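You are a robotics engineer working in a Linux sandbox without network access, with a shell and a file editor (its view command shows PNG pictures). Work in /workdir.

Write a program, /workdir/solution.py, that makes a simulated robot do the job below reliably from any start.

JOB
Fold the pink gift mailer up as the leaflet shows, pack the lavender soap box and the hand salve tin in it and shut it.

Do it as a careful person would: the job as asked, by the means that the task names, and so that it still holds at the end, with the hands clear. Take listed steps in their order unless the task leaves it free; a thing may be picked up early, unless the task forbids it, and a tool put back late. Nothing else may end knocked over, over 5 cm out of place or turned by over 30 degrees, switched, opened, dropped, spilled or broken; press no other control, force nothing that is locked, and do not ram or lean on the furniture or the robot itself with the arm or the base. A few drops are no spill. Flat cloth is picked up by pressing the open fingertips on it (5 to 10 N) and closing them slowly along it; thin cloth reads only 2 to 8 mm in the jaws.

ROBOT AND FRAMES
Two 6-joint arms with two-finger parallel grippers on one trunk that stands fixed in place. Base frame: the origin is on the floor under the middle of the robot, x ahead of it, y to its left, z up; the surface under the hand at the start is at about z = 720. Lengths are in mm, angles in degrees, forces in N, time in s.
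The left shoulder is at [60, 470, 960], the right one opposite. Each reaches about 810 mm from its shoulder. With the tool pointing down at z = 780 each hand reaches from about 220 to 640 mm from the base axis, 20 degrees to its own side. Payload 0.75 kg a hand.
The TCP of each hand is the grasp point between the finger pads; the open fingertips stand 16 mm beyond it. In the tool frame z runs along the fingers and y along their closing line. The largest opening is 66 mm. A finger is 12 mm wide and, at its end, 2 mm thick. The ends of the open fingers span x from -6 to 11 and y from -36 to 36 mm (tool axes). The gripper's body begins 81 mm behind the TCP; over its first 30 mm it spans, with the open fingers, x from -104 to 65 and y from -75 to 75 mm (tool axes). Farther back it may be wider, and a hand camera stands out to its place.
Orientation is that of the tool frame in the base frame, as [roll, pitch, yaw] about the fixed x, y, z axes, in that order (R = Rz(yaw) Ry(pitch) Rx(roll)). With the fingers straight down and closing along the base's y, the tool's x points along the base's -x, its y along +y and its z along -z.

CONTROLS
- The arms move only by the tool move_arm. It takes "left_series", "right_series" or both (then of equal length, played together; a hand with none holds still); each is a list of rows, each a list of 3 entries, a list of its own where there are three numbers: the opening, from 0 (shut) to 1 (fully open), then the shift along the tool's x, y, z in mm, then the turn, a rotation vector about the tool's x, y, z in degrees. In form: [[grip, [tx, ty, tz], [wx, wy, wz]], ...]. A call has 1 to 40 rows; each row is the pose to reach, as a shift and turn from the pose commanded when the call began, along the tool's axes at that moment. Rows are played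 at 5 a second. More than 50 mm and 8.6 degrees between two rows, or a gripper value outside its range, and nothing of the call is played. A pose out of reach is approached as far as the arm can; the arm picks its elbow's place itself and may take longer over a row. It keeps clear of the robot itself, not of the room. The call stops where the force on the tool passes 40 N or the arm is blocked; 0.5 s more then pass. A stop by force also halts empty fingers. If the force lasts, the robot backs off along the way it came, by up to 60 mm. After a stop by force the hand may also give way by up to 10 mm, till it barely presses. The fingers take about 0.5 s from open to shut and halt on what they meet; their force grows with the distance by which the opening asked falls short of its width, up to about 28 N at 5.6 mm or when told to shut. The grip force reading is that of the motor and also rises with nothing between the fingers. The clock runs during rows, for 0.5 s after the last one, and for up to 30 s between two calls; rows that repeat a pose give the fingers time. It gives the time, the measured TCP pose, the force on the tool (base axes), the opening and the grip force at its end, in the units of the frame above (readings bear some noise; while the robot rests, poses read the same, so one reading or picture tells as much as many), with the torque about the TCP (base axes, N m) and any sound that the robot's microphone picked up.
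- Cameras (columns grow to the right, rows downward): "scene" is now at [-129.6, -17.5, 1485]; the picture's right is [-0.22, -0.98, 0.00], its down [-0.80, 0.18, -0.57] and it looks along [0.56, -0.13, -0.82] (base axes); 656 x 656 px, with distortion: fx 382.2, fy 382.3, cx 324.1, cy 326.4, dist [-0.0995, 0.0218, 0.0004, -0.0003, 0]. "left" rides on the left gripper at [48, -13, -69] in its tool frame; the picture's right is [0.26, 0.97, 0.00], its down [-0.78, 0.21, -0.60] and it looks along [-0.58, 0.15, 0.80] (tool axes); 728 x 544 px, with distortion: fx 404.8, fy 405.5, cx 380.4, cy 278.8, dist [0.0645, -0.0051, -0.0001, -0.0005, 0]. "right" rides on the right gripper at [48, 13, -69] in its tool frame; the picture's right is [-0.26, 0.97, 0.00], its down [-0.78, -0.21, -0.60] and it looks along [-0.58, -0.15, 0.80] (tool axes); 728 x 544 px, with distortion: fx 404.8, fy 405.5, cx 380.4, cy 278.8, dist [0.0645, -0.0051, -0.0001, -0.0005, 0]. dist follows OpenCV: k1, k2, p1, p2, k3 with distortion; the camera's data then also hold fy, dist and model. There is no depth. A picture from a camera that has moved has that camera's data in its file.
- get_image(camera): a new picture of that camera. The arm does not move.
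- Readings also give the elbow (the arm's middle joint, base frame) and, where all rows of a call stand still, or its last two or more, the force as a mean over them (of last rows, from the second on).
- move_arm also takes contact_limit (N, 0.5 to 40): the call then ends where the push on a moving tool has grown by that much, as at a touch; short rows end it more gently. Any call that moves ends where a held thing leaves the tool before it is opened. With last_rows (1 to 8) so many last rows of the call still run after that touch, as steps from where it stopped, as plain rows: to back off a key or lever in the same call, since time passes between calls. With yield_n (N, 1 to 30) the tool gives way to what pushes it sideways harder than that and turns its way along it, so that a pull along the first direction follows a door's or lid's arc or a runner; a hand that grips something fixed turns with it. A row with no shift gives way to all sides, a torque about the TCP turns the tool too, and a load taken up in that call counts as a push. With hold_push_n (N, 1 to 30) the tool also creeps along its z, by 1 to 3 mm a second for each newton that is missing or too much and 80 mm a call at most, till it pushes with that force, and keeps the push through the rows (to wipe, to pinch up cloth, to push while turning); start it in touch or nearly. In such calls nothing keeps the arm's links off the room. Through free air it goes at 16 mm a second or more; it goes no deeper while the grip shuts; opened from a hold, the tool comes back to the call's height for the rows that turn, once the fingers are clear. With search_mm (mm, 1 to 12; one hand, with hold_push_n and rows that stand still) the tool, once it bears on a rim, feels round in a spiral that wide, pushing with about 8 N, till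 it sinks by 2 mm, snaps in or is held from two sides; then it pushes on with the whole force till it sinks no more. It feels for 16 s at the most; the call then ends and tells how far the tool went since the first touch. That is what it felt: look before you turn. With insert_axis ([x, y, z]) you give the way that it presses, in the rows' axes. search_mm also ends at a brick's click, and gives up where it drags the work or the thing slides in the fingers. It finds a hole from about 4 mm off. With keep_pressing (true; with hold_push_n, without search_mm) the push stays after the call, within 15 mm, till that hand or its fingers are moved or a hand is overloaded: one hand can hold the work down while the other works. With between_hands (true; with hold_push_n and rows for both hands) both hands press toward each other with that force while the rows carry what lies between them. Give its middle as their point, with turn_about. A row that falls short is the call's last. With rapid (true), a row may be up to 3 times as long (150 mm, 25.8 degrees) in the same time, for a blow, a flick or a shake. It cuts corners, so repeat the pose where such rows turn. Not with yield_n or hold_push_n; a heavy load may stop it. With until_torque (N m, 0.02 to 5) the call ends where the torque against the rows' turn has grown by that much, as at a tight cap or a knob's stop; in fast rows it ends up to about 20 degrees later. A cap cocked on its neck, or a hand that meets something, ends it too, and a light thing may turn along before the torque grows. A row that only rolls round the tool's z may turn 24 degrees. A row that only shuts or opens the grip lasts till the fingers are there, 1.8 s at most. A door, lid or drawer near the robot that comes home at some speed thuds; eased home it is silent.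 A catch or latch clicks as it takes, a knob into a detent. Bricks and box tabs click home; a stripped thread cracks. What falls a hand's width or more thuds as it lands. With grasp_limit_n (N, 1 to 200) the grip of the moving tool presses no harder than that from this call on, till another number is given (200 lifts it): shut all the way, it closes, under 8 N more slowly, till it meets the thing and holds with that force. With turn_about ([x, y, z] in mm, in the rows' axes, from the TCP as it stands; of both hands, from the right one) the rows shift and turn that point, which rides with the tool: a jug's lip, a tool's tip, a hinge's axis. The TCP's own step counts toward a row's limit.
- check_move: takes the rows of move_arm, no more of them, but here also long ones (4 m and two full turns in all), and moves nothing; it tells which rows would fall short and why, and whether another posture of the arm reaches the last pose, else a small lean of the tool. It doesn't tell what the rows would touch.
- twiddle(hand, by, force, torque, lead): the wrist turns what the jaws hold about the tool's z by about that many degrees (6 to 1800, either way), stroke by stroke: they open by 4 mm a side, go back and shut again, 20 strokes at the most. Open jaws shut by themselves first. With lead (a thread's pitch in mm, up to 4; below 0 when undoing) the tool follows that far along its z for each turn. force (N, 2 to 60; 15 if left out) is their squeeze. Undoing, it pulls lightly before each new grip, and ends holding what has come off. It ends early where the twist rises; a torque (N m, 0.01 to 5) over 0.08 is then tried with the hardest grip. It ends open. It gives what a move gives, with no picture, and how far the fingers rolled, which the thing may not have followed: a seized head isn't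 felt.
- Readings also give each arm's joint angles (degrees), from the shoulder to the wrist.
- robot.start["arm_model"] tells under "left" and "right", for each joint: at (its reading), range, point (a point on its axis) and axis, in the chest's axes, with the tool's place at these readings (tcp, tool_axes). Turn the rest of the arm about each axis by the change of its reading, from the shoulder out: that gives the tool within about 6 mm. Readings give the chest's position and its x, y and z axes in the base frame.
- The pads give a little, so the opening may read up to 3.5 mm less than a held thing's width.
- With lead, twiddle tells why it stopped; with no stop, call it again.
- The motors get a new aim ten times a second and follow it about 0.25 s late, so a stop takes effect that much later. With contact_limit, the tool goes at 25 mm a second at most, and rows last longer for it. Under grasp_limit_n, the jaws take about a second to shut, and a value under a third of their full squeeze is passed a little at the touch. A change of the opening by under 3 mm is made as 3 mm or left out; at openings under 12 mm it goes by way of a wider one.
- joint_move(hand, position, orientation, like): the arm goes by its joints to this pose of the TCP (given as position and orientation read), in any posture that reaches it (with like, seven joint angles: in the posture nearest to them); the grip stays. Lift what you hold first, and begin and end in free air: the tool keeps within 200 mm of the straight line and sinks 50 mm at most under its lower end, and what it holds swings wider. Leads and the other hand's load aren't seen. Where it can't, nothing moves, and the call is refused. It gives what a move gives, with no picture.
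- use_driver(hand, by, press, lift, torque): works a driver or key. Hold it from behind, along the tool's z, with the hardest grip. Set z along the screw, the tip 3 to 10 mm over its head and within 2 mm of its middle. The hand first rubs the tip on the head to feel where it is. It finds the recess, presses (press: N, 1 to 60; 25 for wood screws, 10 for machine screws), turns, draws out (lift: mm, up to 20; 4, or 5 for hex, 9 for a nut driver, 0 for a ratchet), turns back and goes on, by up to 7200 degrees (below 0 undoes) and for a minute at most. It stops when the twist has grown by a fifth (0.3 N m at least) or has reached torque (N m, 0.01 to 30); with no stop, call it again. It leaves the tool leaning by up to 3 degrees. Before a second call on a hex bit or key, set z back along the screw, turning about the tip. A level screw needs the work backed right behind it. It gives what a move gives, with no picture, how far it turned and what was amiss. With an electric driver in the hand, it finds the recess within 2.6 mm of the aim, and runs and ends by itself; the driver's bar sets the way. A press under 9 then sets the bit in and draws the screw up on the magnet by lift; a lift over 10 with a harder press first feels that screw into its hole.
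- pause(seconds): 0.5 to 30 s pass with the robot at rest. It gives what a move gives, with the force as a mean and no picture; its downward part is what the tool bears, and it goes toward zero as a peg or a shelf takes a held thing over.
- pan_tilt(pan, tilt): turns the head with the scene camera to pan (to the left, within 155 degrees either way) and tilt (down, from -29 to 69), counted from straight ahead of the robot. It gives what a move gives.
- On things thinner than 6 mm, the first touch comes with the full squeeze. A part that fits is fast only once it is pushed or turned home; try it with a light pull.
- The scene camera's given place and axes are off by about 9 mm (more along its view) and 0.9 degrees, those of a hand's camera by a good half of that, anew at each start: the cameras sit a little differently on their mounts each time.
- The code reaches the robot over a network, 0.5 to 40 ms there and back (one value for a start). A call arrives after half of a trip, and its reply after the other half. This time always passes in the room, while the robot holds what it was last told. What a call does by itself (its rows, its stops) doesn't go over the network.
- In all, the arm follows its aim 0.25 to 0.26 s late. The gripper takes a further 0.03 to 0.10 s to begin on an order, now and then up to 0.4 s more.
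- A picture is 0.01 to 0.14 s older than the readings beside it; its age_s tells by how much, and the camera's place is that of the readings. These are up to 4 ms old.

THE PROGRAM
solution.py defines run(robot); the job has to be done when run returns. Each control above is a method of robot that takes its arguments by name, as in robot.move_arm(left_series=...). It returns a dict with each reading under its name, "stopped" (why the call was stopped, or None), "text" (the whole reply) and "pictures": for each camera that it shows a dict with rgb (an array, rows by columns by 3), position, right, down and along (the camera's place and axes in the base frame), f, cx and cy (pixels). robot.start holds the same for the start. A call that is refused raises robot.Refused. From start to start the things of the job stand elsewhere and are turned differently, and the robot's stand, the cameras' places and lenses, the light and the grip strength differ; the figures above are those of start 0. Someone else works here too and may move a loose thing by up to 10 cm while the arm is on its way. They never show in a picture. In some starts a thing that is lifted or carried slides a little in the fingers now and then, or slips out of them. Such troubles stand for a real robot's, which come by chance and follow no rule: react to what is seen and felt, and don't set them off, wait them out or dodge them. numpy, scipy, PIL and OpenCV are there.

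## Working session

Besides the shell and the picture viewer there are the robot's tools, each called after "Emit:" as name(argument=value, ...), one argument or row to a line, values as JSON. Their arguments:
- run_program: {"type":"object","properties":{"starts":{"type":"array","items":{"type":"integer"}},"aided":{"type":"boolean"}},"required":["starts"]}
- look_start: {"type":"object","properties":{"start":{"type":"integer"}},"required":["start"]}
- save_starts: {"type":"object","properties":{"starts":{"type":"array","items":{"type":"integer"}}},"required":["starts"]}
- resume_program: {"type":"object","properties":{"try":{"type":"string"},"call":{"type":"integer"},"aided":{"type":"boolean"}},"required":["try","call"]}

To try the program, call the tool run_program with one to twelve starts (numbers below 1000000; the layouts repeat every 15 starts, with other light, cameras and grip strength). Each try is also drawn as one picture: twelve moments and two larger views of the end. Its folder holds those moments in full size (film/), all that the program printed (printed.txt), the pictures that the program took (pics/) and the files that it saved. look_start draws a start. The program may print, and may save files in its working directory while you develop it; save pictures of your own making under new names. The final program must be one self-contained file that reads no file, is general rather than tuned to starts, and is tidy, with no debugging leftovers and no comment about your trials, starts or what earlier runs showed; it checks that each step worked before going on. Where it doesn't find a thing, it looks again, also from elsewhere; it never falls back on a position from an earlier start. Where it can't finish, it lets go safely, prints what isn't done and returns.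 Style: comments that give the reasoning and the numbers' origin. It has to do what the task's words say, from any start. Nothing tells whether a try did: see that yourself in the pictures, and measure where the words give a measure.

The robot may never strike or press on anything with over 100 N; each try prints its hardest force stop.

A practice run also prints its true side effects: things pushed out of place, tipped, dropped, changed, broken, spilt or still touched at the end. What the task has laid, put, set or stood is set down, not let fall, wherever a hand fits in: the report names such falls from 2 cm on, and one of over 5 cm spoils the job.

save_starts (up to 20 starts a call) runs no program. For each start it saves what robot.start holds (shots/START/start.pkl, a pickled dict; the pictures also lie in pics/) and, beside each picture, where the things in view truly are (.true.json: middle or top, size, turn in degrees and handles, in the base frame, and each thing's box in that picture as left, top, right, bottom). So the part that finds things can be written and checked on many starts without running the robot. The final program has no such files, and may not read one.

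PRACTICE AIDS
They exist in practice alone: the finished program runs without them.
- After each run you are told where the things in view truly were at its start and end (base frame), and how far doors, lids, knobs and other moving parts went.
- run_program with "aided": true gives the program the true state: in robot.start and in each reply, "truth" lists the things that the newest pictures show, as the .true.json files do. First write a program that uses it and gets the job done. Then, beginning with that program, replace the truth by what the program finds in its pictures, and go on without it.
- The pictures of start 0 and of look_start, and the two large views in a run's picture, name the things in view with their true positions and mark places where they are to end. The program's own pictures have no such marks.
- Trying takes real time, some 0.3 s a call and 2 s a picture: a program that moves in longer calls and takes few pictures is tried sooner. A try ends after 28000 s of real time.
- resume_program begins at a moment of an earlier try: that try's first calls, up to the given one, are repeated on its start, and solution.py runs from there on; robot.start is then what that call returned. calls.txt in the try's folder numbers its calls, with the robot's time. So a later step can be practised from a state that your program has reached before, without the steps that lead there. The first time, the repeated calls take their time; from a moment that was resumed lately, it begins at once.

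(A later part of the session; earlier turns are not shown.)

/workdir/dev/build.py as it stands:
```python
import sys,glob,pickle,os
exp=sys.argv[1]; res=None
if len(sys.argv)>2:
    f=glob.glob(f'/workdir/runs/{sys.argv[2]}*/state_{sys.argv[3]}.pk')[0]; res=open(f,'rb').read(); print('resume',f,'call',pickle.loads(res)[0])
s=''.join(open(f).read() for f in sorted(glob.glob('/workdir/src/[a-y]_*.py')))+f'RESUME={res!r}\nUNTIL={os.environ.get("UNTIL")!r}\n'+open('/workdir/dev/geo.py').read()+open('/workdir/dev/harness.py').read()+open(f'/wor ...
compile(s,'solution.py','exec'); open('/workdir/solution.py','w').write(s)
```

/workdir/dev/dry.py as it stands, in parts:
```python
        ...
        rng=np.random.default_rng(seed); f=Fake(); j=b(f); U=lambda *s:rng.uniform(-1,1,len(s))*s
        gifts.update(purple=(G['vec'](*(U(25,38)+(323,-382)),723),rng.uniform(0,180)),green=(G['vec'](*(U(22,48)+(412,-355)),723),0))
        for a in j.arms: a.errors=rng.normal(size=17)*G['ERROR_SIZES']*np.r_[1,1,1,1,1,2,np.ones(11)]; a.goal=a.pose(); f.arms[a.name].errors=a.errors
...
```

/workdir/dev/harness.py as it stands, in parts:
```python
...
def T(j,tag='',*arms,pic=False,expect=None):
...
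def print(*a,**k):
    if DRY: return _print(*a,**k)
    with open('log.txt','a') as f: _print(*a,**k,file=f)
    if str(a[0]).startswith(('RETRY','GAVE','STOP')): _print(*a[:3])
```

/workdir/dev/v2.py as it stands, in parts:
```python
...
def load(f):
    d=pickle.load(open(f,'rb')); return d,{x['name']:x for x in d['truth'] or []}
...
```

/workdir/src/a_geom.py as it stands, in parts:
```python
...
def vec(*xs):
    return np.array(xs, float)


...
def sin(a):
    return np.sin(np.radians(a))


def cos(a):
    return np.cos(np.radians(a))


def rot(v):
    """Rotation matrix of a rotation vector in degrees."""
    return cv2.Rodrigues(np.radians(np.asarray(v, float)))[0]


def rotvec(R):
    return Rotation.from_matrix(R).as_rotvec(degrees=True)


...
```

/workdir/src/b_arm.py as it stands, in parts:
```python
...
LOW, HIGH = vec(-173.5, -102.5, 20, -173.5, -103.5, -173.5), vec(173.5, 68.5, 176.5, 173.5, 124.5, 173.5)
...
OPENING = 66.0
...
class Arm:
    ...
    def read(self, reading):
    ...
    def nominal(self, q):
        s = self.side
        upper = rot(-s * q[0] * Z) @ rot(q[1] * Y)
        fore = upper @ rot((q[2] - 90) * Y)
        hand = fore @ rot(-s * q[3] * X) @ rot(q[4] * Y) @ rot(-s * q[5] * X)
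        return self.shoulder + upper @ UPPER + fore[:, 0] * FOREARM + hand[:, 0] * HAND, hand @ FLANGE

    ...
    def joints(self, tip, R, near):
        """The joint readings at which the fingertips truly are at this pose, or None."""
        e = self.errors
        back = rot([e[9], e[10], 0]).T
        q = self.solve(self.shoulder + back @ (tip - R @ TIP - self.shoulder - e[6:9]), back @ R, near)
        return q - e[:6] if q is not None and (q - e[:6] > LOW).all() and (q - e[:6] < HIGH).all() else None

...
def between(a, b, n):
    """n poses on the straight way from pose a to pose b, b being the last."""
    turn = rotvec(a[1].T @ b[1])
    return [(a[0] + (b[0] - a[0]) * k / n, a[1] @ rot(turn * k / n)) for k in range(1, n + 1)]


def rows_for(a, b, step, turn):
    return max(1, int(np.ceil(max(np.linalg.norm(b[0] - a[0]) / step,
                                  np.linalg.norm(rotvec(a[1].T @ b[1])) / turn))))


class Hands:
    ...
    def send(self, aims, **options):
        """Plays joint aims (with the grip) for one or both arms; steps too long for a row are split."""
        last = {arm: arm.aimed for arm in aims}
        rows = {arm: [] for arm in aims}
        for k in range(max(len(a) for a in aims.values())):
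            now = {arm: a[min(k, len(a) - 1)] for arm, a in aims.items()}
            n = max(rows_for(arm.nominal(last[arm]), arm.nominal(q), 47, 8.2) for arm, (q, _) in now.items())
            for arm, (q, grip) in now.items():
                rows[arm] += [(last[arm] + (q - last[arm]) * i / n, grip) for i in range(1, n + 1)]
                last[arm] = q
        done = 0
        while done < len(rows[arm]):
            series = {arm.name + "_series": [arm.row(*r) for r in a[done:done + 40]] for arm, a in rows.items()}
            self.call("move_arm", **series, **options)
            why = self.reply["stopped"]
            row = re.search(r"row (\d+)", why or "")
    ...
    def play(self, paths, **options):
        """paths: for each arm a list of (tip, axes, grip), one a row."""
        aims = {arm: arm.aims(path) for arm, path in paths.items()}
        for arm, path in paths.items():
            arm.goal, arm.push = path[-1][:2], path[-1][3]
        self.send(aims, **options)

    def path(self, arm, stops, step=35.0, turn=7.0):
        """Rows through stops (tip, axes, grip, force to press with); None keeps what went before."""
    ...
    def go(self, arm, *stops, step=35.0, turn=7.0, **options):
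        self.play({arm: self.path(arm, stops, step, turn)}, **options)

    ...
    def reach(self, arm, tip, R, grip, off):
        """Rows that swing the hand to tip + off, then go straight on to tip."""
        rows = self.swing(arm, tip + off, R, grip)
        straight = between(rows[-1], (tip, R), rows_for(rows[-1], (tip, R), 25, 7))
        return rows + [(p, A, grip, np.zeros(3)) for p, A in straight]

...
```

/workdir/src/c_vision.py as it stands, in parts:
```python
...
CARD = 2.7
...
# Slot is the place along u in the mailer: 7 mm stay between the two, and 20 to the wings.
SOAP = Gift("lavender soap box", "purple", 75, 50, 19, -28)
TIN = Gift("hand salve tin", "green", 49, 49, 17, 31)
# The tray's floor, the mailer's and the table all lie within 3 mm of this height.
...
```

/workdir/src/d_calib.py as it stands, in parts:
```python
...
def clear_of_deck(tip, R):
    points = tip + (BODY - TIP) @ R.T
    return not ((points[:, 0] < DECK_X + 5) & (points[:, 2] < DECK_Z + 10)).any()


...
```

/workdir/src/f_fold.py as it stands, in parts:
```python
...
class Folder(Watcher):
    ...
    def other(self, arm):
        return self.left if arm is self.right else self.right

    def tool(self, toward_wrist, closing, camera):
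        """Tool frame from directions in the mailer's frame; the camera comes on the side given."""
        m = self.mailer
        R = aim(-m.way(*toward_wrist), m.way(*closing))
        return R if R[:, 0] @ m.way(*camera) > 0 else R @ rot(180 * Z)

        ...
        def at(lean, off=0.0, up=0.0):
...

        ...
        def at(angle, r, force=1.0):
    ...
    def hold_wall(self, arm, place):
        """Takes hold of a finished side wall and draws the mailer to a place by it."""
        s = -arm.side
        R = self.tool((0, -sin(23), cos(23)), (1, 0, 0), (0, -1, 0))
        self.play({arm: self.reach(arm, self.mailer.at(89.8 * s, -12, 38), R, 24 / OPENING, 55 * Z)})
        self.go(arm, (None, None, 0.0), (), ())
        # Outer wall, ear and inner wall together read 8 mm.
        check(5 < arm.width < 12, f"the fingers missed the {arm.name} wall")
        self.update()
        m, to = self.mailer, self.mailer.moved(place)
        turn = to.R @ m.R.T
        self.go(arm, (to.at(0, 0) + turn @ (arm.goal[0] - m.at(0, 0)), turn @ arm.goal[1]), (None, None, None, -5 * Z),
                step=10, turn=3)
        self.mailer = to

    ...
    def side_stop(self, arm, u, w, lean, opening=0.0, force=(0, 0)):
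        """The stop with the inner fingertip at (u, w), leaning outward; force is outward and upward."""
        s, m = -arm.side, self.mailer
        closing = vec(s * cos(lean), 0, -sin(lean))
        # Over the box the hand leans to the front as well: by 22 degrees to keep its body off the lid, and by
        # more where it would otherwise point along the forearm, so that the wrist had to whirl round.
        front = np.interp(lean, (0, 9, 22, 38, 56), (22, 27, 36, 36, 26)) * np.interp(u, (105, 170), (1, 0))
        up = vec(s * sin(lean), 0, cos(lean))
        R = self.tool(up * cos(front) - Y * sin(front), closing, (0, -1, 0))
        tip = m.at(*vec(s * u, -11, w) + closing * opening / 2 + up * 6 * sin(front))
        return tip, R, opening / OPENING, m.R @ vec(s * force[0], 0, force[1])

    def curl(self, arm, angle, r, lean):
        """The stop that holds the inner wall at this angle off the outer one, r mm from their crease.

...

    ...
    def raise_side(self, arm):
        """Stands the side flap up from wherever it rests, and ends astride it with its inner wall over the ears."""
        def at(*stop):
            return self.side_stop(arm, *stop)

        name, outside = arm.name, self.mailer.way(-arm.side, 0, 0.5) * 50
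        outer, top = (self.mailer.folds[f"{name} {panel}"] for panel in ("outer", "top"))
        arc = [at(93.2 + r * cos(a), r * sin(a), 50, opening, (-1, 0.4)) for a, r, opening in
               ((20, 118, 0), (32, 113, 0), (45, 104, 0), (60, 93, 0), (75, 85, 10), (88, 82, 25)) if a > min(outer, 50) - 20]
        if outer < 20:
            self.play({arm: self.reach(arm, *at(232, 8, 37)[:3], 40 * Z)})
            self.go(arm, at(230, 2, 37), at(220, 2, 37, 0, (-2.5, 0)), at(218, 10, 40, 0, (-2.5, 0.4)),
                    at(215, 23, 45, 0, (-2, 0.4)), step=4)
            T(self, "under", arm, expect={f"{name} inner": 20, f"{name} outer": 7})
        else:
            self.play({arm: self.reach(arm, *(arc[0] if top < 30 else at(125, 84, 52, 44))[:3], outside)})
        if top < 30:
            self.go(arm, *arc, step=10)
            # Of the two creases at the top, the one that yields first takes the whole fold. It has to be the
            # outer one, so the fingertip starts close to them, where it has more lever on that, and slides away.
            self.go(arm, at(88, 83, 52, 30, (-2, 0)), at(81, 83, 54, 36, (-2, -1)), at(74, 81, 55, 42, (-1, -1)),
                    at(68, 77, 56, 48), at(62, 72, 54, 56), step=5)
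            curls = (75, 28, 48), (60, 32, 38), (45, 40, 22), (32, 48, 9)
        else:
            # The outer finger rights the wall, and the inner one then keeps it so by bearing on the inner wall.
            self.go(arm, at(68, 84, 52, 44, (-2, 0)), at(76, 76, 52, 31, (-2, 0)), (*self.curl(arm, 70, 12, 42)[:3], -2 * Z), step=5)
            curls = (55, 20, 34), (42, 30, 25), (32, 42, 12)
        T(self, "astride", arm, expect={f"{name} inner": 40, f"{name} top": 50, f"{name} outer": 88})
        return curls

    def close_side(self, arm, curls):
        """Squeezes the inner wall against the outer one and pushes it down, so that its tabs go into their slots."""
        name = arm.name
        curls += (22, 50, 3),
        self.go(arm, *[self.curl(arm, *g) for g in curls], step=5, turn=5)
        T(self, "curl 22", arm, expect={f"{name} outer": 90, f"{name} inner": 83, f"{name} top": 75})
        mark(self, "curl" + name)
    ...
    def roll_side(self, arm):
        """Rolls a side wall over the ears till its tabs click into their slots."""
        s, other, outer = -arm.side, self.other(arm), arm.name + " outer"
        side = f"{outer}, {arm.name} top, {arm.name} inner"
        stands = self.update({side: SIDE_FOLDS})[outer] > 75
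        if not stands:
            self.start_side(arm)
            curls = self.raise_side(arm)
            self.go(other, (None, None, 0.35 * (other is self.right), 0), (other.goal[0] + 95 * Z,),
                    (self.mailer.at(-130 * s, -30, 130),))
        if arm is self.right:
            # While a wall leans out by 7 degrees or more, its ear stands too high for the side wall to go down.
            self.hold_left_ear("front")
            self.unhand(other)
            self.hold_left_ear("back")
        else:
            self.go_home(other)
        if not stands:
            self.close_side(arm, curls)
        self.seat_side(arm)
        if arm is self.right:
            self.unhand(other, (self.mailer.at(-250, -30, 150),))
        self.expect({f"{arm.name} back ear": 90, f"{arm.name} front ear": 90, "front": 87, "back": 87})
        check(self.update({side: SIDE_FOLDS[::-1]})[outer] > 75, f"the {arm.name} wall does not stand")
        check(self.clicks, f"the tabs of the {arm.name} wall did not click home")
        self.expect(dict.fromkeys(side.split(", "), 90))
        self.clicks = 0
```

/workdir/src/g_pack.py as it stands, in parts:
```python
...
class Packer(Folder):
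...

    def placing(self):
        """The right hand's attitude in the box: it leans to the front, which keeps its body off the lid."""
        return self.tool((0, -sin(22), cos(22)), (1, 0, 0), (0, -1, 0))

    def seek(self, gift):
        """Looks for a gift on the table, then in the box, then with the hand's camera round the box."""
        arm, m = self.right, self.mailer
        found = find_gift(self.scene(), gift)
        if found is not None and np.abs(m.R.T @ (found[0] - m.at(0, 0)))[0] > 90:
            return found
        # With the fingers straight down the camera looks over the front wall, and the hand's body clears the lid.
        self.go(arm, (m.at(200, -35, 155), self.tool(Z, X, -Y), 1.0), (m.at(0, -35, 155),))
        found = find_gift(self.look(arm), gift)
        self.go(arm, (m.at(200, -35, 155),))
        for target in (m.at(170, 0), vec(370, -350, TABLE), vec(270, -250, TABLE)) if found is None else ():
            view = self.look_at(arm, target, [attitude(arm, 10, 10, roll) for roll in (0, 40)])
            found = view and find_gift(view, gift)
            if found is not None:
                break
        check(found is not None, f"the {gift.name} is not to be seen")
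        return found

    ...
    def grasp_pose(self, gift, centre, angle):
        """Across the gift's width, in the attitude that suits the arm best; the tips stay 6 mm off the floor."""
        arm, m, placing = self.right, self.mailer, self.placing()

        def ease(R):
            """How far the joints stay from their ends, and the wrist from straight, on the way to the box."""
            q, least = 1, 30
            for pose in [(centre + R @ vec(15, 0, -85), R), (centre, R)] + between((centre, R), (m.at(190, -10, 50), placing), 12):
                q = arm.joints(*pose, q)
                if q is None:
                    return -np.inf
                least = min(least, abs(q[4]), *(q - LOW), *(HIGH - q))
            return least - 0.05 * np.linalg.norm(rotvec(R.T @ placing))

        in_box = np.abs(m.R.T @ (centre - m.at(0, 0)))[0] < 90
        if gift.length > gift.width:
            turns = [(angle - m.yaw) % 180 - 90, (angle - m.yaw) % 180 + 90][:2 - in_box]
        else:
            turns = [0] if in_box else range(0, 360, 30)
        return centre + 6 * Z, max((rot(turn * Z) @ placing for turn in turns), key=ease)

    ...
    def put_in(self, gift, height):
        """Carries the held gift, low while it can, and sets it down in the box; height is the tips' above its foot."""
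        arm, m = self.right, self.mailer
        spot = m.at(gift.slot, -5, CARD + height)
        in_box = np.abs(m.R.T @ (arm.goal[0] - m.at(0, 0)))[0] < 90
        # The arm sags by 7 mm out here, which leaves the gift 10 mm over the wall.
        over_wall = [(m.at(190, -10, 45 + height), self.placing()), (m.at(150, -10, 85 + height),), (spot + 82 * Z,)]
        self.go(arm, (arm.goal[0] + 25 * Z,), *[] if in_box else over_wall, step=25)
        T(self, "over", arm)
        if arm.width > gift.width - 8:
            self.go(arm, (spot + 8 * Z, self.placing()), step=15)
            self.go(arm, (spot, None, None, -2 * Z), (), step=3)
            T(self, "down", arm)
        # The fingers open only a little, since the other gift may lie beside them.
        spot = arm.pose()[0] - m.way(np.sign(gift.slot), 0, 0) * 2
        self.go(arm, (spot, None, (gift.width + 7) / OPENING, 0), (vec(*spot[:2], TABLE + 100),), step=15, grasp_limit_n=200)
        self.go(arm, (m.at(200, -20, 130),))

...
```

```bash
cd /workdir && cat > dev/ed.py <<'EOF'
def sub(f,a,b,n=1):
    f='/workdir/src/'+f; s=open(f).read(); assert s.count(a)==n,(f,a,s.count(a)); open(f,'w').write(s.replace(a,b))
EOF
python3 - <<'EOF'
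import sys; sys.path.insert(0,'dev')
from ed import sub
sub('f_fold.py','''        # Over the box the hand leans to the front as well: by 22 degrees to keep its body off the lid, and by
        # more where it would otherwise point along the forearm, so that the wrist had to whirl round.
        front = np.interp(lean, (0, 9, 22, 38, 56), (22, 27, 36, 36, 26)) * np.interp(u, (105, 170), (1, 0))
''','''        # Over the box the hand leans to the front as well. That keeps its body 20 mm off the lid, and keeps it
        # from pointing along the forearm, where the wrist would whirl round. The fingers stay 6 mm off the front wall.
        front = np.interp(lean, (0, 22, 38, 56), (34, 38, 36, 26)) * np.interp(u, (105, 170), (1, 0))
''')
sub('f_fold.py','vec(s * u, -11, w)','vec(s * u, 0.32 * front, w)')
sub('f_fold.py','''at(125, 84, 52, 44))[:3], outside)})''','''at(135, 88, 68, 40))[:3], outside)})''')
sub('f_fold.py','''            curls = (75, 28, 48), (60, 32, 38), (45, 40, 22), (32, 48, 9)
        else:
            # The outer finger rights the wall, and the inner one then keeps it so by bearing on the inner wall.
            self.go(arm, at(68, 84, 52, 44, (-2, 0)), at(76, 76, 52, 31, (-2, 0)), (*self.curl(arm, 70, 12, 42)[:3], -2 * Z), step=5)
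            curls = (55, 20, 34), (42, 30, 25), (32, 42, 12)
        T(self, "astride", arm, expect={f"{name} inner": 40, f"{name} top": 50, f"{name} outer": 88})
        return curls

    def close_side(self, arm, curls):
        """Squeezes the inner wall against the outer one and pushes it down, so that its tabs go into their slots."""
        name = arm.name
        curls += (22, 50, 3),
        self.go(arm, *[self.curl(arm, *g) for g in curls], step=5, turn=5)
''','''            onward = [self.curl(arm, *g) for g in ((75, 28, 48), (60, 32, 38), (45, 40, 22))]
        else:
            # Rolled over once, the inner crease is much the softer. So the outer finger rights the wall, and
            # the inner one lies flat on that crease, where its 14 N can only fold the other.
            self.go(arm, at(79, 80, 68, 40, (-2.5, 0)), at(79, 68, 68, 40, (-2.5, -5)), step=5)
            onward = [at(78, 62, 68, 42, (-2, -14)), (), (), *[self.curl(arm, *g) for g in ((55, 20, 34), (42, 32, 22))]]
        T(self, "astride", arm, expect={f"{name} inner": 40, f"{name} top": 50, f"{name} outer": 88})
        return onward

    def close_side(self, arm, onward):
        """Squeezes the inner wall against the outer one and pushes it down, so that its tabs go into their slots."""
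        name = arm.name
        if len(onward) > 3:  # DEBUG
            self.go(arm, *onward[:3], step=5, turn=5); T(self, "ridge", arm); onward = onward[3:]  # DEBUG
        self.go(arm, *onward, self.curl(arm, 32, 48, 9), self.curl(arm, 22, 50, 3), step=5, turn=5)
''')
sub('f_fold.py','''        """Stands the side flap up from wherever it rests, and ends astride it with its inner wall over the ears."""''',
'''        """Stands the side flap up and ends astride it, with its inner wall over the ears; gives the stops that follow."""''')
sub('f_fold.py','curls = self.raise_side(arm)','onward = self.raise_side(arm)')
sub('f_fold.py','self.close_side(arm, curls)','self.close_side(arm, onward)')
sub('f_fold.py','''        R = self.tool((0, -sin(23), cos(23)), (1, 0, 0), (0, -1, 0))
        self.play({arm: self.reach(arm, self.mailer.at(89.8 * s, -12, 38), R, 24 / OPENING, 55 * Z)})''','''        R = self.tool((0, -sin(32), cos(32)), (1, 0, 0), (0, -1, 0))
        self.play({arm: self.reach(arm, self.mailer.at(89.8 * s, 0, 38), R, 24 / OPENING, 55 * Z)})''')
sub('g_pack.py','self.tool((0, -sin(22), cos(22)), (1, 0, 0), (0, -1, 0))','self.tool((0, -sin(31), cos(31)), (1, 0, 0), (0, -1, 0))')
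sub('g_pack.py','spot = m.at(gift.slot, -5, CARD + height)','spot = m.at(gift.slot, 10, CARD + height)')
sub('g_pack.py','''over_wall = [(m.at(190, -10, 45 + height), self.placing()), (m.at(150, -10, 85 + height),), (spot + 82 * Z,)]''',
 '''over_wall = [(m.at(190, 0, 45 + height), self.placing()), (m.at(150, 0, 85 + height),), (m.at(gift.slot, 0, 85 + height),)]''')
sub('g_pack.py','''            self.go(arm, (spot + 8 * Z, self.placing()), step=15)''','''            self.go(arm, (spot + 30 * Z, self.placing()), (spot + 8 * Z,), step=15)''')
sub('g_pack.py','(m.at(190, -10, 50), placing)','(m.at(190, 0, 50), placing)')
sub('g_pack.py','return centre + 6 * Z, max(','return centre + 8 * Z, max(')
sub('g_pack.py','the tips stay 6 mm off the floor','the tips stay 8 mm off the floor')
sub('b_arm.py','''            n = max(rows_for(arm.nominal(last[arm]), arm.nominal(q), 47, 8.2) for arm, (q, _) in now.items())
''','''            # No joint turns by over 12 degrees a row, or the hand would stray from its path.
            n = max(max(rows_for(arm.nominal(last[arm]), arm.nominal(q), 47, 8.2), int(np.abs(q - last[arm]).max() / 12) + 1)
                    for arm, (q, _) in now.items())
''')
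EOF
python3 dev/build.py e40 062 cal && python3 dev/dry.py | grep -E "DRY|dry ok|FAILED|near|astride|curl|squeezed|down|over| at:" | cut -c1-220;  MC=0 N=12 python3 dev/dry.py | cut -c1-200
```

```text
resume /workdir/runs/062_start2/state_cal.pk call 31
  DRY tray right [ 416. -263.  751.] ['fold_ears:1210', 'fold_ear:1199']
  DRY swing left ['rail/left wing:5', 'rail/left wing:7', 'rail/lid:5', 'rail/lid:7', 'rail/tuck:5', 'rail/tuck:6'] ['roll_side:1366', 'start_side:1285', 'press:953']
  DRY tray right [ 441. -322.  750.] ['roll_side:1367', 'raise_side:1302']
[152] astride: | r q [ 43 38 118 -18 -36 81] f-/right back ear:-2 f-/right outer:0 f+/right inner:0
[161] curl 22: | r q [ 59 43 93 129 -35 -77] f-/right back ear:-3 f-/right front ear:-3 f-/right outer:0 f+/right inner:0
MARK curlright call 161 t 307.20000000000005
[163] squeezed: | r q [ 59 42 93 132 -38 -82] f-/right back ear:-3 f-/right front ear:-7 f-/right outer:-4 f+/right top:-3 f-/right top:-3 f+/right inner:-4
[196] astride: | l q [ 41 37 122 -24 -39 82] f+/left back ear:-2 f+/left outer:0 f-/left inner:0
[199] curl 22: | l q [ 58 40 100 120 -32 -72] f+/left back ear:-3 f+/left front ear:-3 f+/left outer:0 f-/left inner:0
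MARK curlleft call 199 t 395.1000000000001
[201] squeezed: | l q [ 58 38 100 124 -35 -78] f+/left back ear:-3 f+/left front ear:-7 f+/left outer:-4 f+/left top:-3 f-/left top:-3 f-/left inner:-4
[217] at: | r q [ 39 29 126 -30 49 154]
[219] over: | r q [ 65 45 69 -31 56 82]
[221] down: | r q [ 64 55 68 -35 49 87] f+/left top:-1 f+/left inner:-1
[228] at: | r q [ 30 27 133 -81 26 139]
[230] over: | r q [ 62 36 87 -35 48 86]
[232] down: | r q [ 61 47 86 -41 40 94] f-/right front ear:-0 f-/right top:-3 f-/right inner:-3
[241] right wing squeezed: | r q [ 27 42 98 104 61 -140] f+/lid:-0 f-/lid:-3 f+/right wing:-1 f-/right wing:-2
[249] left wing squeezed: | l q [ 31 44 94 103 59 -138] f+/lid:-3 f-/lid:-0 f+/left wing:-2 f-/left wing:-1
  DRY swing left ['f-/left wing:5', 'f-/left wing:7', 'f-/left wing:8'] ['shut:1607', 'press:953']
dry ok, time 596
1 packing the soap the right hand cannot reach [ 349. -286.  763.] ['pack:1500', 'put:58', 'put_in:1482', 'go:324', 'play:303', 'aims:217'] [377.1 -12.7 -88.2] [  40.1   15.9  144.5  234.4   15.3 -212
6 deck right [pack:1500, pick:1458, ask:248] [ 256. -369. 796.]
15 deck right [pack:1500, pick:1467, ask:248] [ 264. -375. 787.]
1 tight right [pack:1500, pick:1458] -0.0 [ 21. -5. 170. 174. 15. -171.]
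3 tight right [pack:1500, pick:1467] -0.0 [ 20. 22. 158. 174. 30. -173.]
3 tight right [pack:1500, pick:1470] -0.0 [ 20. 22. 158. 174. 30. -173.]
1 tight right [pack:1500, put_in:1482] 0.0 [ 21. 12. 157. -159. 22. 174.]
6 tray right [fold_ears:1210, fold_ear:1199] [ 403. -263. 751.]
12 tray right [roll_side:1367, raise_side:1302] [ 363. -320. 750.]
```

```bash
cd /workdir && python3 - <<'EOF'
import json
for n in range(15):
    t=json.load(open(f'shots/{n}/pics/000_scene.true.json')); t=t if isinstance(t,list) else t.get('things',t)
    d={x['name']:x for x in t}; print(n,[(d[k]['centre'][:2],d[k]['yaw']) for k in('lavender soap box','hand salve tin','bamboo gift tray') if k in d], d.get('bamboo gift tray',{}).get('size'))
EOF
```

```text
0 [([301.0, -417.0], -76.0), ([393.0, -401.0], -80.0)] None
1 [([330.0, -369.0], -87.0), ([423.0, -371.0], -91.0)] None
2 [([315.0, -350.0], -93.0), ([407.0, -362.0], -97.0), ([360.0, -356.0], -97.0)] [125.0, 210.0, 11.0]
3 [([325.0, -408.0], -46.0), ([396.0, -349.0], -50.0)] None
4 [([310.0, -356.0], -87.0), ([403.0, -357.0], -91.0)] None
5 [([311.0, -372.0], -88.0), ([404.0, -375.0], -92.0)] None
6 [([346.0, -347.0], -63.0), ([431.0, -310.0], -67.0), ([387.0, -329.0], -67.0)] [125.0, 210.0, 11.0]
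7 [([311.0, -385.0], -60.0), ([394.0, -344.0], -64.0)] None
8 [([321.0, -373.0], -96.0), ([412.0, -389.0], -100.0)] None
9 [([317.0, -348.0], -84.0), ([410.0, -345.0], -88.0), ([362.0, -347.0], -88.0)] [125.0, 210.0, 11.0]
10 [([337.0, -379.0], -92.0), ([430.0, -389.0], -96.0), ([382.0, -384.0], -96.0)] [125.0, 210.0, 11.0]
11 [([306.0, -375.0], -84.0), ([399.0, -371.0], -88.0), ([351.0, -373.0], -88.0)] [125.0, 210.0, 11.0]
12 [([329.0, -363.0], -86.0), ([422.0, -363.0], -90.0), ([374.0, -363.0], -90.0)] [125.0, 210.0, 11.0]
13 [([307.0, -368.0], -77.0), ([399.0, -354.0], -81.0)] None
14 [([314.0, -383.0], -86.0), ([407.0, -383.0], -90.0), ([359.0, -383.0], -90.0)] [125.0, 210.0, 11.0]
```

```bash
cd /workdir && python3 - <<'EOF'
import sys; sys.path.insert(0,'dev')
from ed import sub
sub('g_pack.py','''    def placing(self):
        """The right hand's attitude in the box: it leans to the front, which keeps its body off the lid."""
        return self.tool((0, -sin(31), cos(31)), (1, 0, 0), (0, -1, 0))
''','''    def placing(self, lean):
        """The right hand's attitude in the box: it leans to the front, which keeps its body off the lid."""
        return self.tool((0, -sin(lean), cos(lean)), (1, 0, 0), (0, -1, 0))
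''')
sub('g_pack.py','''        arm, m, placing = self.right, self.mailer, self.placing()

        def ease(R):
            """How far the joints stay from their ends, and the wrist from straight, on the way to the box."""
            q, least = 1, 30
            for pose in [(centre + R @ vec(15, 0, -85), R), (centre, R)] + between((centre, R), (m.at(190, 0, 50), placing), 12):
                q = arm.joints(*pose, q)
                if q is None:
                    return -np.inf
                least = min(least, abs(q[4]), *(q - LOW), *(HIGH - q))
            return least - 0.05 * np.linalg.norm(rotvec(R.T @ placing))
''','''        arm, m = self.right, self.mailer

        def ease(choice):
            """How far the joints stay from their ends, and the wrist from straight, on the way to the box."""
            lean, turn = choice
            R, q, least = rot(turn * Z) @ self.placing(lean), 1, 30
            carried = between((centre, R), (m.at(190, 0, 50), self.placing(lean)), 12)
            for pose in [(centre + R @ vec(15, 0, -85), R), (centre, R)] + carried:
                q = arm.joints(*pose, q)
                if q is None or not clear_of_deck(*pose):
                    return -np.inf
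                least = min(least, abs(q[4]), *(q - LOW), *(HIGH - q))
            # The greater lean leaves the hand more room in the box.
            return least - 0.05 * abs((turn + 180) % 360 - 180) + 2 * lean
''')
sub('g_pack.py','''        return centre + 8 * Z, max((rot(turn * Z) @ placing for turn in turns), key=ease)
''','''        lean, turn = max(((lean, turn) for lean in (31, 22) for turn in turns), key=ease)
        return centre + 8 * Z, rot(turn * Z) @ self.placing(lean)
''')
sub('g_pack.py','''        spot = m.at(gift.slot, 10, CARD + height)
''','''        lean = np.degrees(np.arccos(-arm.goal[1][2, 2]))
        # Along v the hand has a centimetre of play, between the front wall at its fingers and the lid at its body.
        spot, R = m.at(gift.slot, np.interp(lean, (22, 31), (-5, 11)), CARD + height), self.placing(lean)
''')
sub('g_pack.py','self.placing()','R',2)
sub('c_vision.py','75, 50, 19, -28)','75, 50, 19, -27)')
sub('c_vision.py','49, 49, 17, 31)','49, 49, 17, 29.5)')
EOF
sed -i "s/rng.uniform(0,180))/rng.uniform(*eval(os.environ.get('YAWS','-105,-40'))))/" dev/dry.py
python3 dev/build.py e40 062 cal && MC=0 N=16 python3 dev/dry.py | cut -c1-200; YAWS=-40,75 MC=20 N=10 python3 dev/dry.py | cut -c1-200
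```

```text
resume /workdir/runs/062_start2/state_cal.pk call 31
6 deck right [pack:1506, pick:1471, ask:248] [ 280. -372. 779.]
1 tight left [raise_back:1111, start_back_ear:1061, hold_flap:965, press:954] 0.2 [ 32. 35. 134. 111. 39. -173.]
1 tight left [raise_back:1111, start_back_ear:1061, hold_flap:965, press:959] 0.2 [ 32. 35. 134. 111. 39. -173.]
1 tight left [raise_back:1111, start_back_ear:1065, leave_flap:968, let_go:355] 0.2 [ 32. 35. 134. 111. 39. -173.]
7 tray right [fold_ears:1210, fold_ear:1199] [ 403. -263. 751.]
16 tray right [roll_side:1367, raise_side:1302] [ 363. -320. 750.]
29 packing the soap the right hand cannot reach [ 338. -219.  875.] ['pack:1503', 'seek:1412', 'go:324', 'play:303', 'aims:217'] [384.8 -21.2 -93.4] [  41.8   11.3  109.1  180.   -59.6 -134.8] [ 3.   
11 deck right [pack:1506, pick:1471, ask:248] [ 266. -391. 792.]
2 tight right [pack:1503, seek:1412] 0.0 [ 44. 15. 103. 173. -60. -131.]
2 tight right [pack:1503, seek:1414] 0.0 [ 59. 41. 59. 173. -78. -117.]
1 tight right [pack:1506, put_in:1488] 0.0 [ 26. 12. 147. 173. 4. -168.]
1 tight right [raise_back:1111, start_back_ear:1063, nip:1039] 0.8 [ 57. 68. 42. -20. 90. 57.]
1 tight right [raise_back:1111, start_back_ear:1063, nip:1043] 0.8 [ 57. 68. 42. -20. 90. 57.]
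6 tray right [fold_ears:1210, fold_ear:1199] [ 398. -267. 751.]
10 tray right [roll_side:1367, raise_side:1302] [ 358. -324. 750.]
```

```bash
cd /workdir && python3 - <<'EOF'
import sys; sys.path.insert(0,'dev')
from ed import sub
sub('g_pack.py','''            carried = between((centre, R), (m.at(190, 0, 50), self.placing(lean)), 12)
            for pose in [(centre + R @ vec(15, 0, -85), R), (centre, R)] + carried:
''','''            way = between((centre + R @ vec(20, 0, -115), R), (centre, R), 6)
            for pose in way + between((centre, R), (m.at(190, 0, 50), self.placing(lean)), 12):
''')
sub('g_pack.py','''            return least - 0.05 * abs((turn + 180) % 360 - 180) + 2 * lean
''','''            return least - 0.05 * abs((turn + 180) % 360 - 180) + 2 * lean * (least > 12)
''')
EOF
python3 dev/build.py e40 062 cal && MC=0 N=16 python3 dev/dry.py | cut -c1-200 | grep -v tray; YAWS=-40,75 MC=20 N=10 python3 dev/dry.py | cut -c1-200 | grep -v tray;  UNTIL=right python3 dev/build.py e40 084_start4 fail3
```

```text
resume /workdir/runs/062_start2/state_cal.pk call 31
1 tight left [raise_back:1111, start_back_ear:1061, hold_flap:965, press:954] 0.2 [ 32. 35. 134. 111. 39. -173.]
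1 tight left [raise_back:1111, start_back_ear:1061, hold_flap:965, press:959] 0.2 [ 32. 35. 134. 111. 39. -173.]
1 tight left [raise_back:1111, start_back_ear:1065, leave_flap:968, let_go:355] 0.2 [ 32. 35. 134. 111. 39. -173.]
24 packing the soap the right hand cannot reach [ 349. -305.  764.] ['pack:1506', 'put:58', 'put_in:1488', 'go:324', 'play:303', 'aims:217'] [390.6  -9.3 -89.3] [  36.7   14.9  146.7  226.4   15.4 -20
29 packing the soap the right hand cannot reach [ 338. -219.  875.] ['pack:1503', 'seek:1412', 'go:324', 'play:303', 'aims:217'] [384.8 -21.2 -93.4] [  41.8   11.3  109.1  180.   -59.6 -134.8] [ 3.   
7 deck right [pack:1506, pick:1462, ask:248] [ 247. -401. 796.]
9 deck right [pack:1506, pick:1471, ask:248] [ 256. -397. 787.]
1 tight right [pack:1506, pick:1471] 0.0 [ 13. 19. 159. 161. 32. -173.]
1 tight right [pack:1506, pick:1474] 0.0 [ 13. 22. 158. 161. 33. -173.]
1 tight right [raise_back:1111, start_back_ear:1063, nip:1039] 0.8 [ 57. 68. 42. -20. 90. 57.]
1 tight right [raise_back:1111, start_back_ear:1063, nip:1043] 0.8 [ 57. 68. 42. -20. 90. 57.]
resume /workdir/runs/084_start4/state_fail3.pk call 356
```

```bash
cd /workdir && ls && wc -l src/*.py dev/*.py && cat dev/build.py && cat dev/harness.py
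```

```text
dev
pics
runs
shots
solution.py
src
start0
    59 src/a_geom.py
   318 src/b_arm.py
   380 src/c_vision.py
    57 src/d_calib.py
    96 src/e_job.py
   476 src/f_fold.py
   257 src/g_pack.py
    44 src/h_run.py
    53 dev/base.py
     6 dev/build.py
   111 dev/bundle.py
    17 dev/c1.py
    14 dev/c2.py
    22 dev/calfit.py
     8 dev/core.py
   106 dev/dry.py
    25 dev/e1.py
     2 dev/e10.py
    23 dev/e11.py
    30 dev/e12.py
    15 dev/e13.py
    11 dev/e14.py
     5 dev/e15.py
    42 dev/e16.py
    52 dev/e17.py
    33 dev/e18.py
     7 dev/e19.py
    12 dev/e2.py
    44 dev/e20.py
    33 dev/e21.py
    15 dev/e22.py
     3 dev/e23.py
     3 dev/e24.py
     7 dev/e25.py
     8 dev/e26.py
     7 dev/e27.py
     7 dev/e28.py
    19 dev/e3.py
    19 dev/e30.py
    18 dev/e31.py
     5 dev/e32.py
    20 dev/e4.py
    13 dev/e40.py
    19 dev/e41.py
    13 dev/e42.py
    15 dev/e43.py
    16 dev/e44.py
    14 dev/e45.py
    10 dev/e46.py
     9 dev/e47.py
     8 dev/e48.py
     2 dev/e5.py
    20 dev/e6.py
    13 dev/e7.py
    25 dev/e8.py
     3 dev/e9.py
     2 dev/ed.py
    31 dev/errmodel.py
    51 dev/geo.py
    92 dev/harness.py
    13 dev/k1.py
     9 dev/k2.py
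    14 dev/k3.py
    14 dev/k4.py
    28 dev/kin.py
    38 dev/lib.py
    15 dev/mont.py
    14 dev/rollbase.py
     3 dev/show.py
     8 dev/t1.py
    13 dev/v1.py
    18 dev/v10.py
    28 dev/v2.py
    13 dev/v3.py
    13 dev/v4.py
    13 dev/v5.py
    11 dev/v6.py
    19 dev/v7.py
    14 dev/v8.py
    27 dev/v9.py
    15 dev/vis0.py
  3185 total
import sys,glob,pickle,os
exp=sys.argv[1]; res=None
if len(sys.argv)>2:
    f=glob.glob(f'/workdir/runs/{sys.argv[2]}*/state_{sys.argv[3]}.pk')[0]; res=open(f,'rb').read(); print('resume',f,'call',pickle.loads(res)[0])
s=''.join(open(f).read() for f in sorted(glob.glob('/workdir/src/[a-y]_*.py')))+f'RESUME={res!r}\nUNTIL={os.environ.get("UNTIL")!r}\n'+open('/workdir/dev/geo.py').read()+open('/workdir/dev/harness.py').read()+open(f'/workdir/dev/{exp}.py').read()
compile(s,'solution.py','exec'); open('/workdir/solution.py','w').write(s)
import pickle, time, sys
np.set_printoptions(precision=1, suppress=True, linewidth=220)
class Spy:
    def __init__(s, robot, n=0):
        s.r=robot; s.start=robot.start; s.Refused=robot.Refused; s.n=n; s.truth={}; s.job=None
    def __getattr__(s, name):
        f=getattr(s.r,name)
        def call(**kw):
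            r=f(**kw); s.n+=1
            for t in r.get('truth') or []: s.truth[t['name'].replace('pink gift mailer ','')]=dict(t,n=s.n)
            if name!='move_arm' and 'heard' in r['text']: print('   MSG',s.n,name,[l for l in r['text'].split('\n') if 'heard' in l])
            if name=='move_arm':
                for l in r['text'].split('\n'):
                    if not l.startswith(('time','left_','right_','chest','head','left joints','right joints')): print('   MSG',s.n,l[:200])
            if name=='get_image' and s.job is not None and not DRY:
                c=kw['camera']; j=s.job; arm=getattr(j,c) if c!='scene' else None
                pickle.dump(dict(pic=r['pictures'][c],cam=c,pose=arm.camera() if arm else getattr(j,'scene_pose',None),truth=r.get('truth'),hands=[(*a.pose(),a.width) for a in j.arms],mailer=(lambda m:(m.x,m.y,m.yaw,dict(m.folds)))(j.mailer) if getattr(j,'mailer',None) else None),open(f'p{s.n:03d}_{c}.pkl','wb'))
                cv2.imwrite(f'p{s.n:03d}_{c}.png',r['pictures'][c]['rgb'][...,::-1])
            return r
        return call
def dump(o):
    if isinstance(o,Mailer): return ('M',o.x,o.y,o.yaw,o.folds)
    return o
def mark(j,name):
    st={k:dump(v) for k,v in j.__dict__.items() if k not in('robot','arms','left','right','reply')}
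    pickle.dump((j.robot.n,st,[a.__dict__ for a in j.arms]),open(f'state_{name}.pk','wb')); print('MARK',name,'call',j.robot.n,'t',j.reply.get('time'))
def begin(robot):
    if not RESUME:
        j=Packer(Spy(robot))
    else:
        n,st,arms=pickle.loads(RESUME); j=Packer.__new__(Packer); j.robot=Spy(robot,n); j.arms=(Arm.__new__(Arm),Arm.__new__(Arm)); j.left,j.right=j.arms
        for a,d in zip(j.arms,arms): a.push=np.zeros(3); a.bearing=np.zeros(3); a.__dict__.update(d); a.log=[]; a.home=vec(330,300*a.side,930)
        for k,v in st.items(): setattr(j,k,Mailer(*v[1:]) if isinstance(v,tuple) and len(v) and isinstance(v[0],str) and v[0]=='M' else v)
        j.reply=robot.start; j.clicks=getattr(j,'clicks',0)
    j.robot.job=j; JOB.append(j)
    return j
SHORT={'front wall':'F','back wall':'B','lid':'lid','tuck flap':'tuck','right front ear':'rfe','right back ear':'rbe','left front ear':'lfe','left back ear':'lbe','right outer wall':'rO','right wall top':'rT','right inner wall':'rI','left outer wall':'lO','left wall top':'lT','left inner wall':'lI','right lid wing':'rW','left lid wing':'lW'}
def mine(k): return k.replace(' wall top',' top').replace(' wall','').replace(' flap','').replace('lid wing','wing')
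def true_mailer(j):
    """the truth, carried into the calibrated frame"""
    t=j.robot.truth; P=[];Q=[]; old=getattr(j,'tfolds',{}); j.tfolds=old=old|{mine(k):t[k]['now'] for k in SHORT if k in t}
    if 'pink gift mailer' not in t: return j.mailer
    b=t['pink gift mailer']
    for k in('right back ear','left back ear','right lid wing','left lid wing','right front ear','left front ear'):
        w='front wall' if 'front' in k else 'back wall'
        if k in t and w in t and t[k]['n']>t[w]['n'] and not b['tilt'] and abs(old.get('lid',0))<2 and t[w]['now']>40:
            a=rot(-b['yaw']*Z)@t[k]['axis']; a=a*np.sign(a[2]); t[w]=dict(t[w],now=np.degrees(np.arctan2(a[2],a[1]*(-1 if 'front' in k else 1)))); old[mine(w)]=t[w]['now']
    n=t['pink gift mailer']['n']; m0=Mailer(0,0,0,old)
    for k in SHORT:
        if k in t and t[k]['n']==n and mine(k) in('front','back','right outer','left outer'):
            P.append(m0.on(mine(k),*PANELS[mine(k)][1],1.35)[:2]); Q.append(t[k]['pivot'][:2])
    b=t['pink gift mailer']; P=np.array(P+[(0,0)]); Q=np.array(Q+[b['centre'][:2]])
    f=least_squares(lambda x:np.r_[(P@rot(x[2]*Z)[:2,:2].T+x[:2]-Q).ravel(),x[2]-b['yaw']],[*b['centre'][:2],b['yaw']]).x
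    if not hasattr(j,'toff'):
        if j.scene_pose is None: return j.mailer
        j.toff=vec(j.mailer.x,j.mailer.y,j.mailer.yaw)-f
    return Mailer(*(f+j.toff),old)
LAST={}; JOB=[]; SHOTS=[]; DRY=False
def T(j,tag='',*arms,pic=False,expect=None):
    t=j.robot.truth; b=t.get('pink gift mailer'); n=j.robot.n; M=j.mailer
    if M is None: return
    m=true_mailer(j) if b else (M.folded(expect) if expect else M)
    if DRY and not hasattr(j,'toff'): j.toff=np.zeros(3)
    s=f"[{n}] {tag}: "+' '.join(f"{v}={t[k]['now']:.0f}" for k,v in SHORT.items() if k in t and abs(t[k]['now']-LAST.get(k,0))>.9); LAST.update({k:t[k]['now'] for k in SHORT if k in t and abs(t[k]['now']-LAST.get(k,0))>.9})
    if b: s+=f" | off {(M.R.T@(m.at(0,0)-M.at(0,0)))[:2]} {m.yaw-M.yaw:.1f}"+(f" tilt {b['tilt']} z {b['centre'][2]}" if b['tilt'] or b['centre'][2]>722 else '')
    H=[(*a.pose(),a.width) for a in j.arms]
    for a in arms:
        i=j.arms.index(a)
        if DRY: s+=f" | {a.name[0]} q {a.q.round().astype(int)} "+' '.join(clash(m,*H[i],1.0,H[1-i])); continue
        s+=f" | {a.name[0]} miss {(M.R.T@(a.pose()[0]-a.goal[0])).round()} F {(M.R.T@a.force).round()} w {a.width:.0f} ".replace('. ',' ').replace('.]',']')+' '.join(clash(m,*H[i],1.0,H[1-i]))
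    print(' '.join(s.split()))
    if pic:
        im=np.vstack([draw(m,H,e,330,.8) for e in ((0.01,-1,.05),(1,.3,.7))]); cv2.putText(im,f'{n} {tag}',(3,15),0,.5,(0,0,0)); SHOTS.append(im)
        S=SHOTS[-10:]; S=S+[S[0]*0]*(-len(S)%5 if len(S)>5 else 0); cv2.imwrite('views.png',np.vstack([np.hstack(S[i:i+5]) for i in range(0,len(S),5)]))

def D(*a):
    if not a[0].startswith('   press') or abs(float(a[0].split()[3]))>3: print(*a)
def V(j,fitted):
    if not j.robot.truth.get('pink gift mailer'): return ''
    keep=j.mailer; j.mailer=fitted; m=true_mailer(j); j.mailer=keep
    return f'err {fitted.place-m.place}'
def F(j,e):
    import traceback; print('RETRY',j.robot.n,e,[(x.name,x.lineno) for x in traceback.extract_tb(e.__traceback__)][1:]); T(j,'failed')
    j.fails=getattr(j,'fails',0)+1; mark(j,f'fail{j.fails}')
    if DRY or j.fails>MAXFAIL: raise Stop(str(e))
class Stop(Exception): pass
MAXFAIL=3
_print=print
def print(*a,**k):
    if DRY: return _print(*a,**k)
    with open('log.txt','a') as f: _print(*a,**k,file=f)
    if str(a[0]).startswith(('RETRY','GAVE','STOP')): _print(*a[:3])
```

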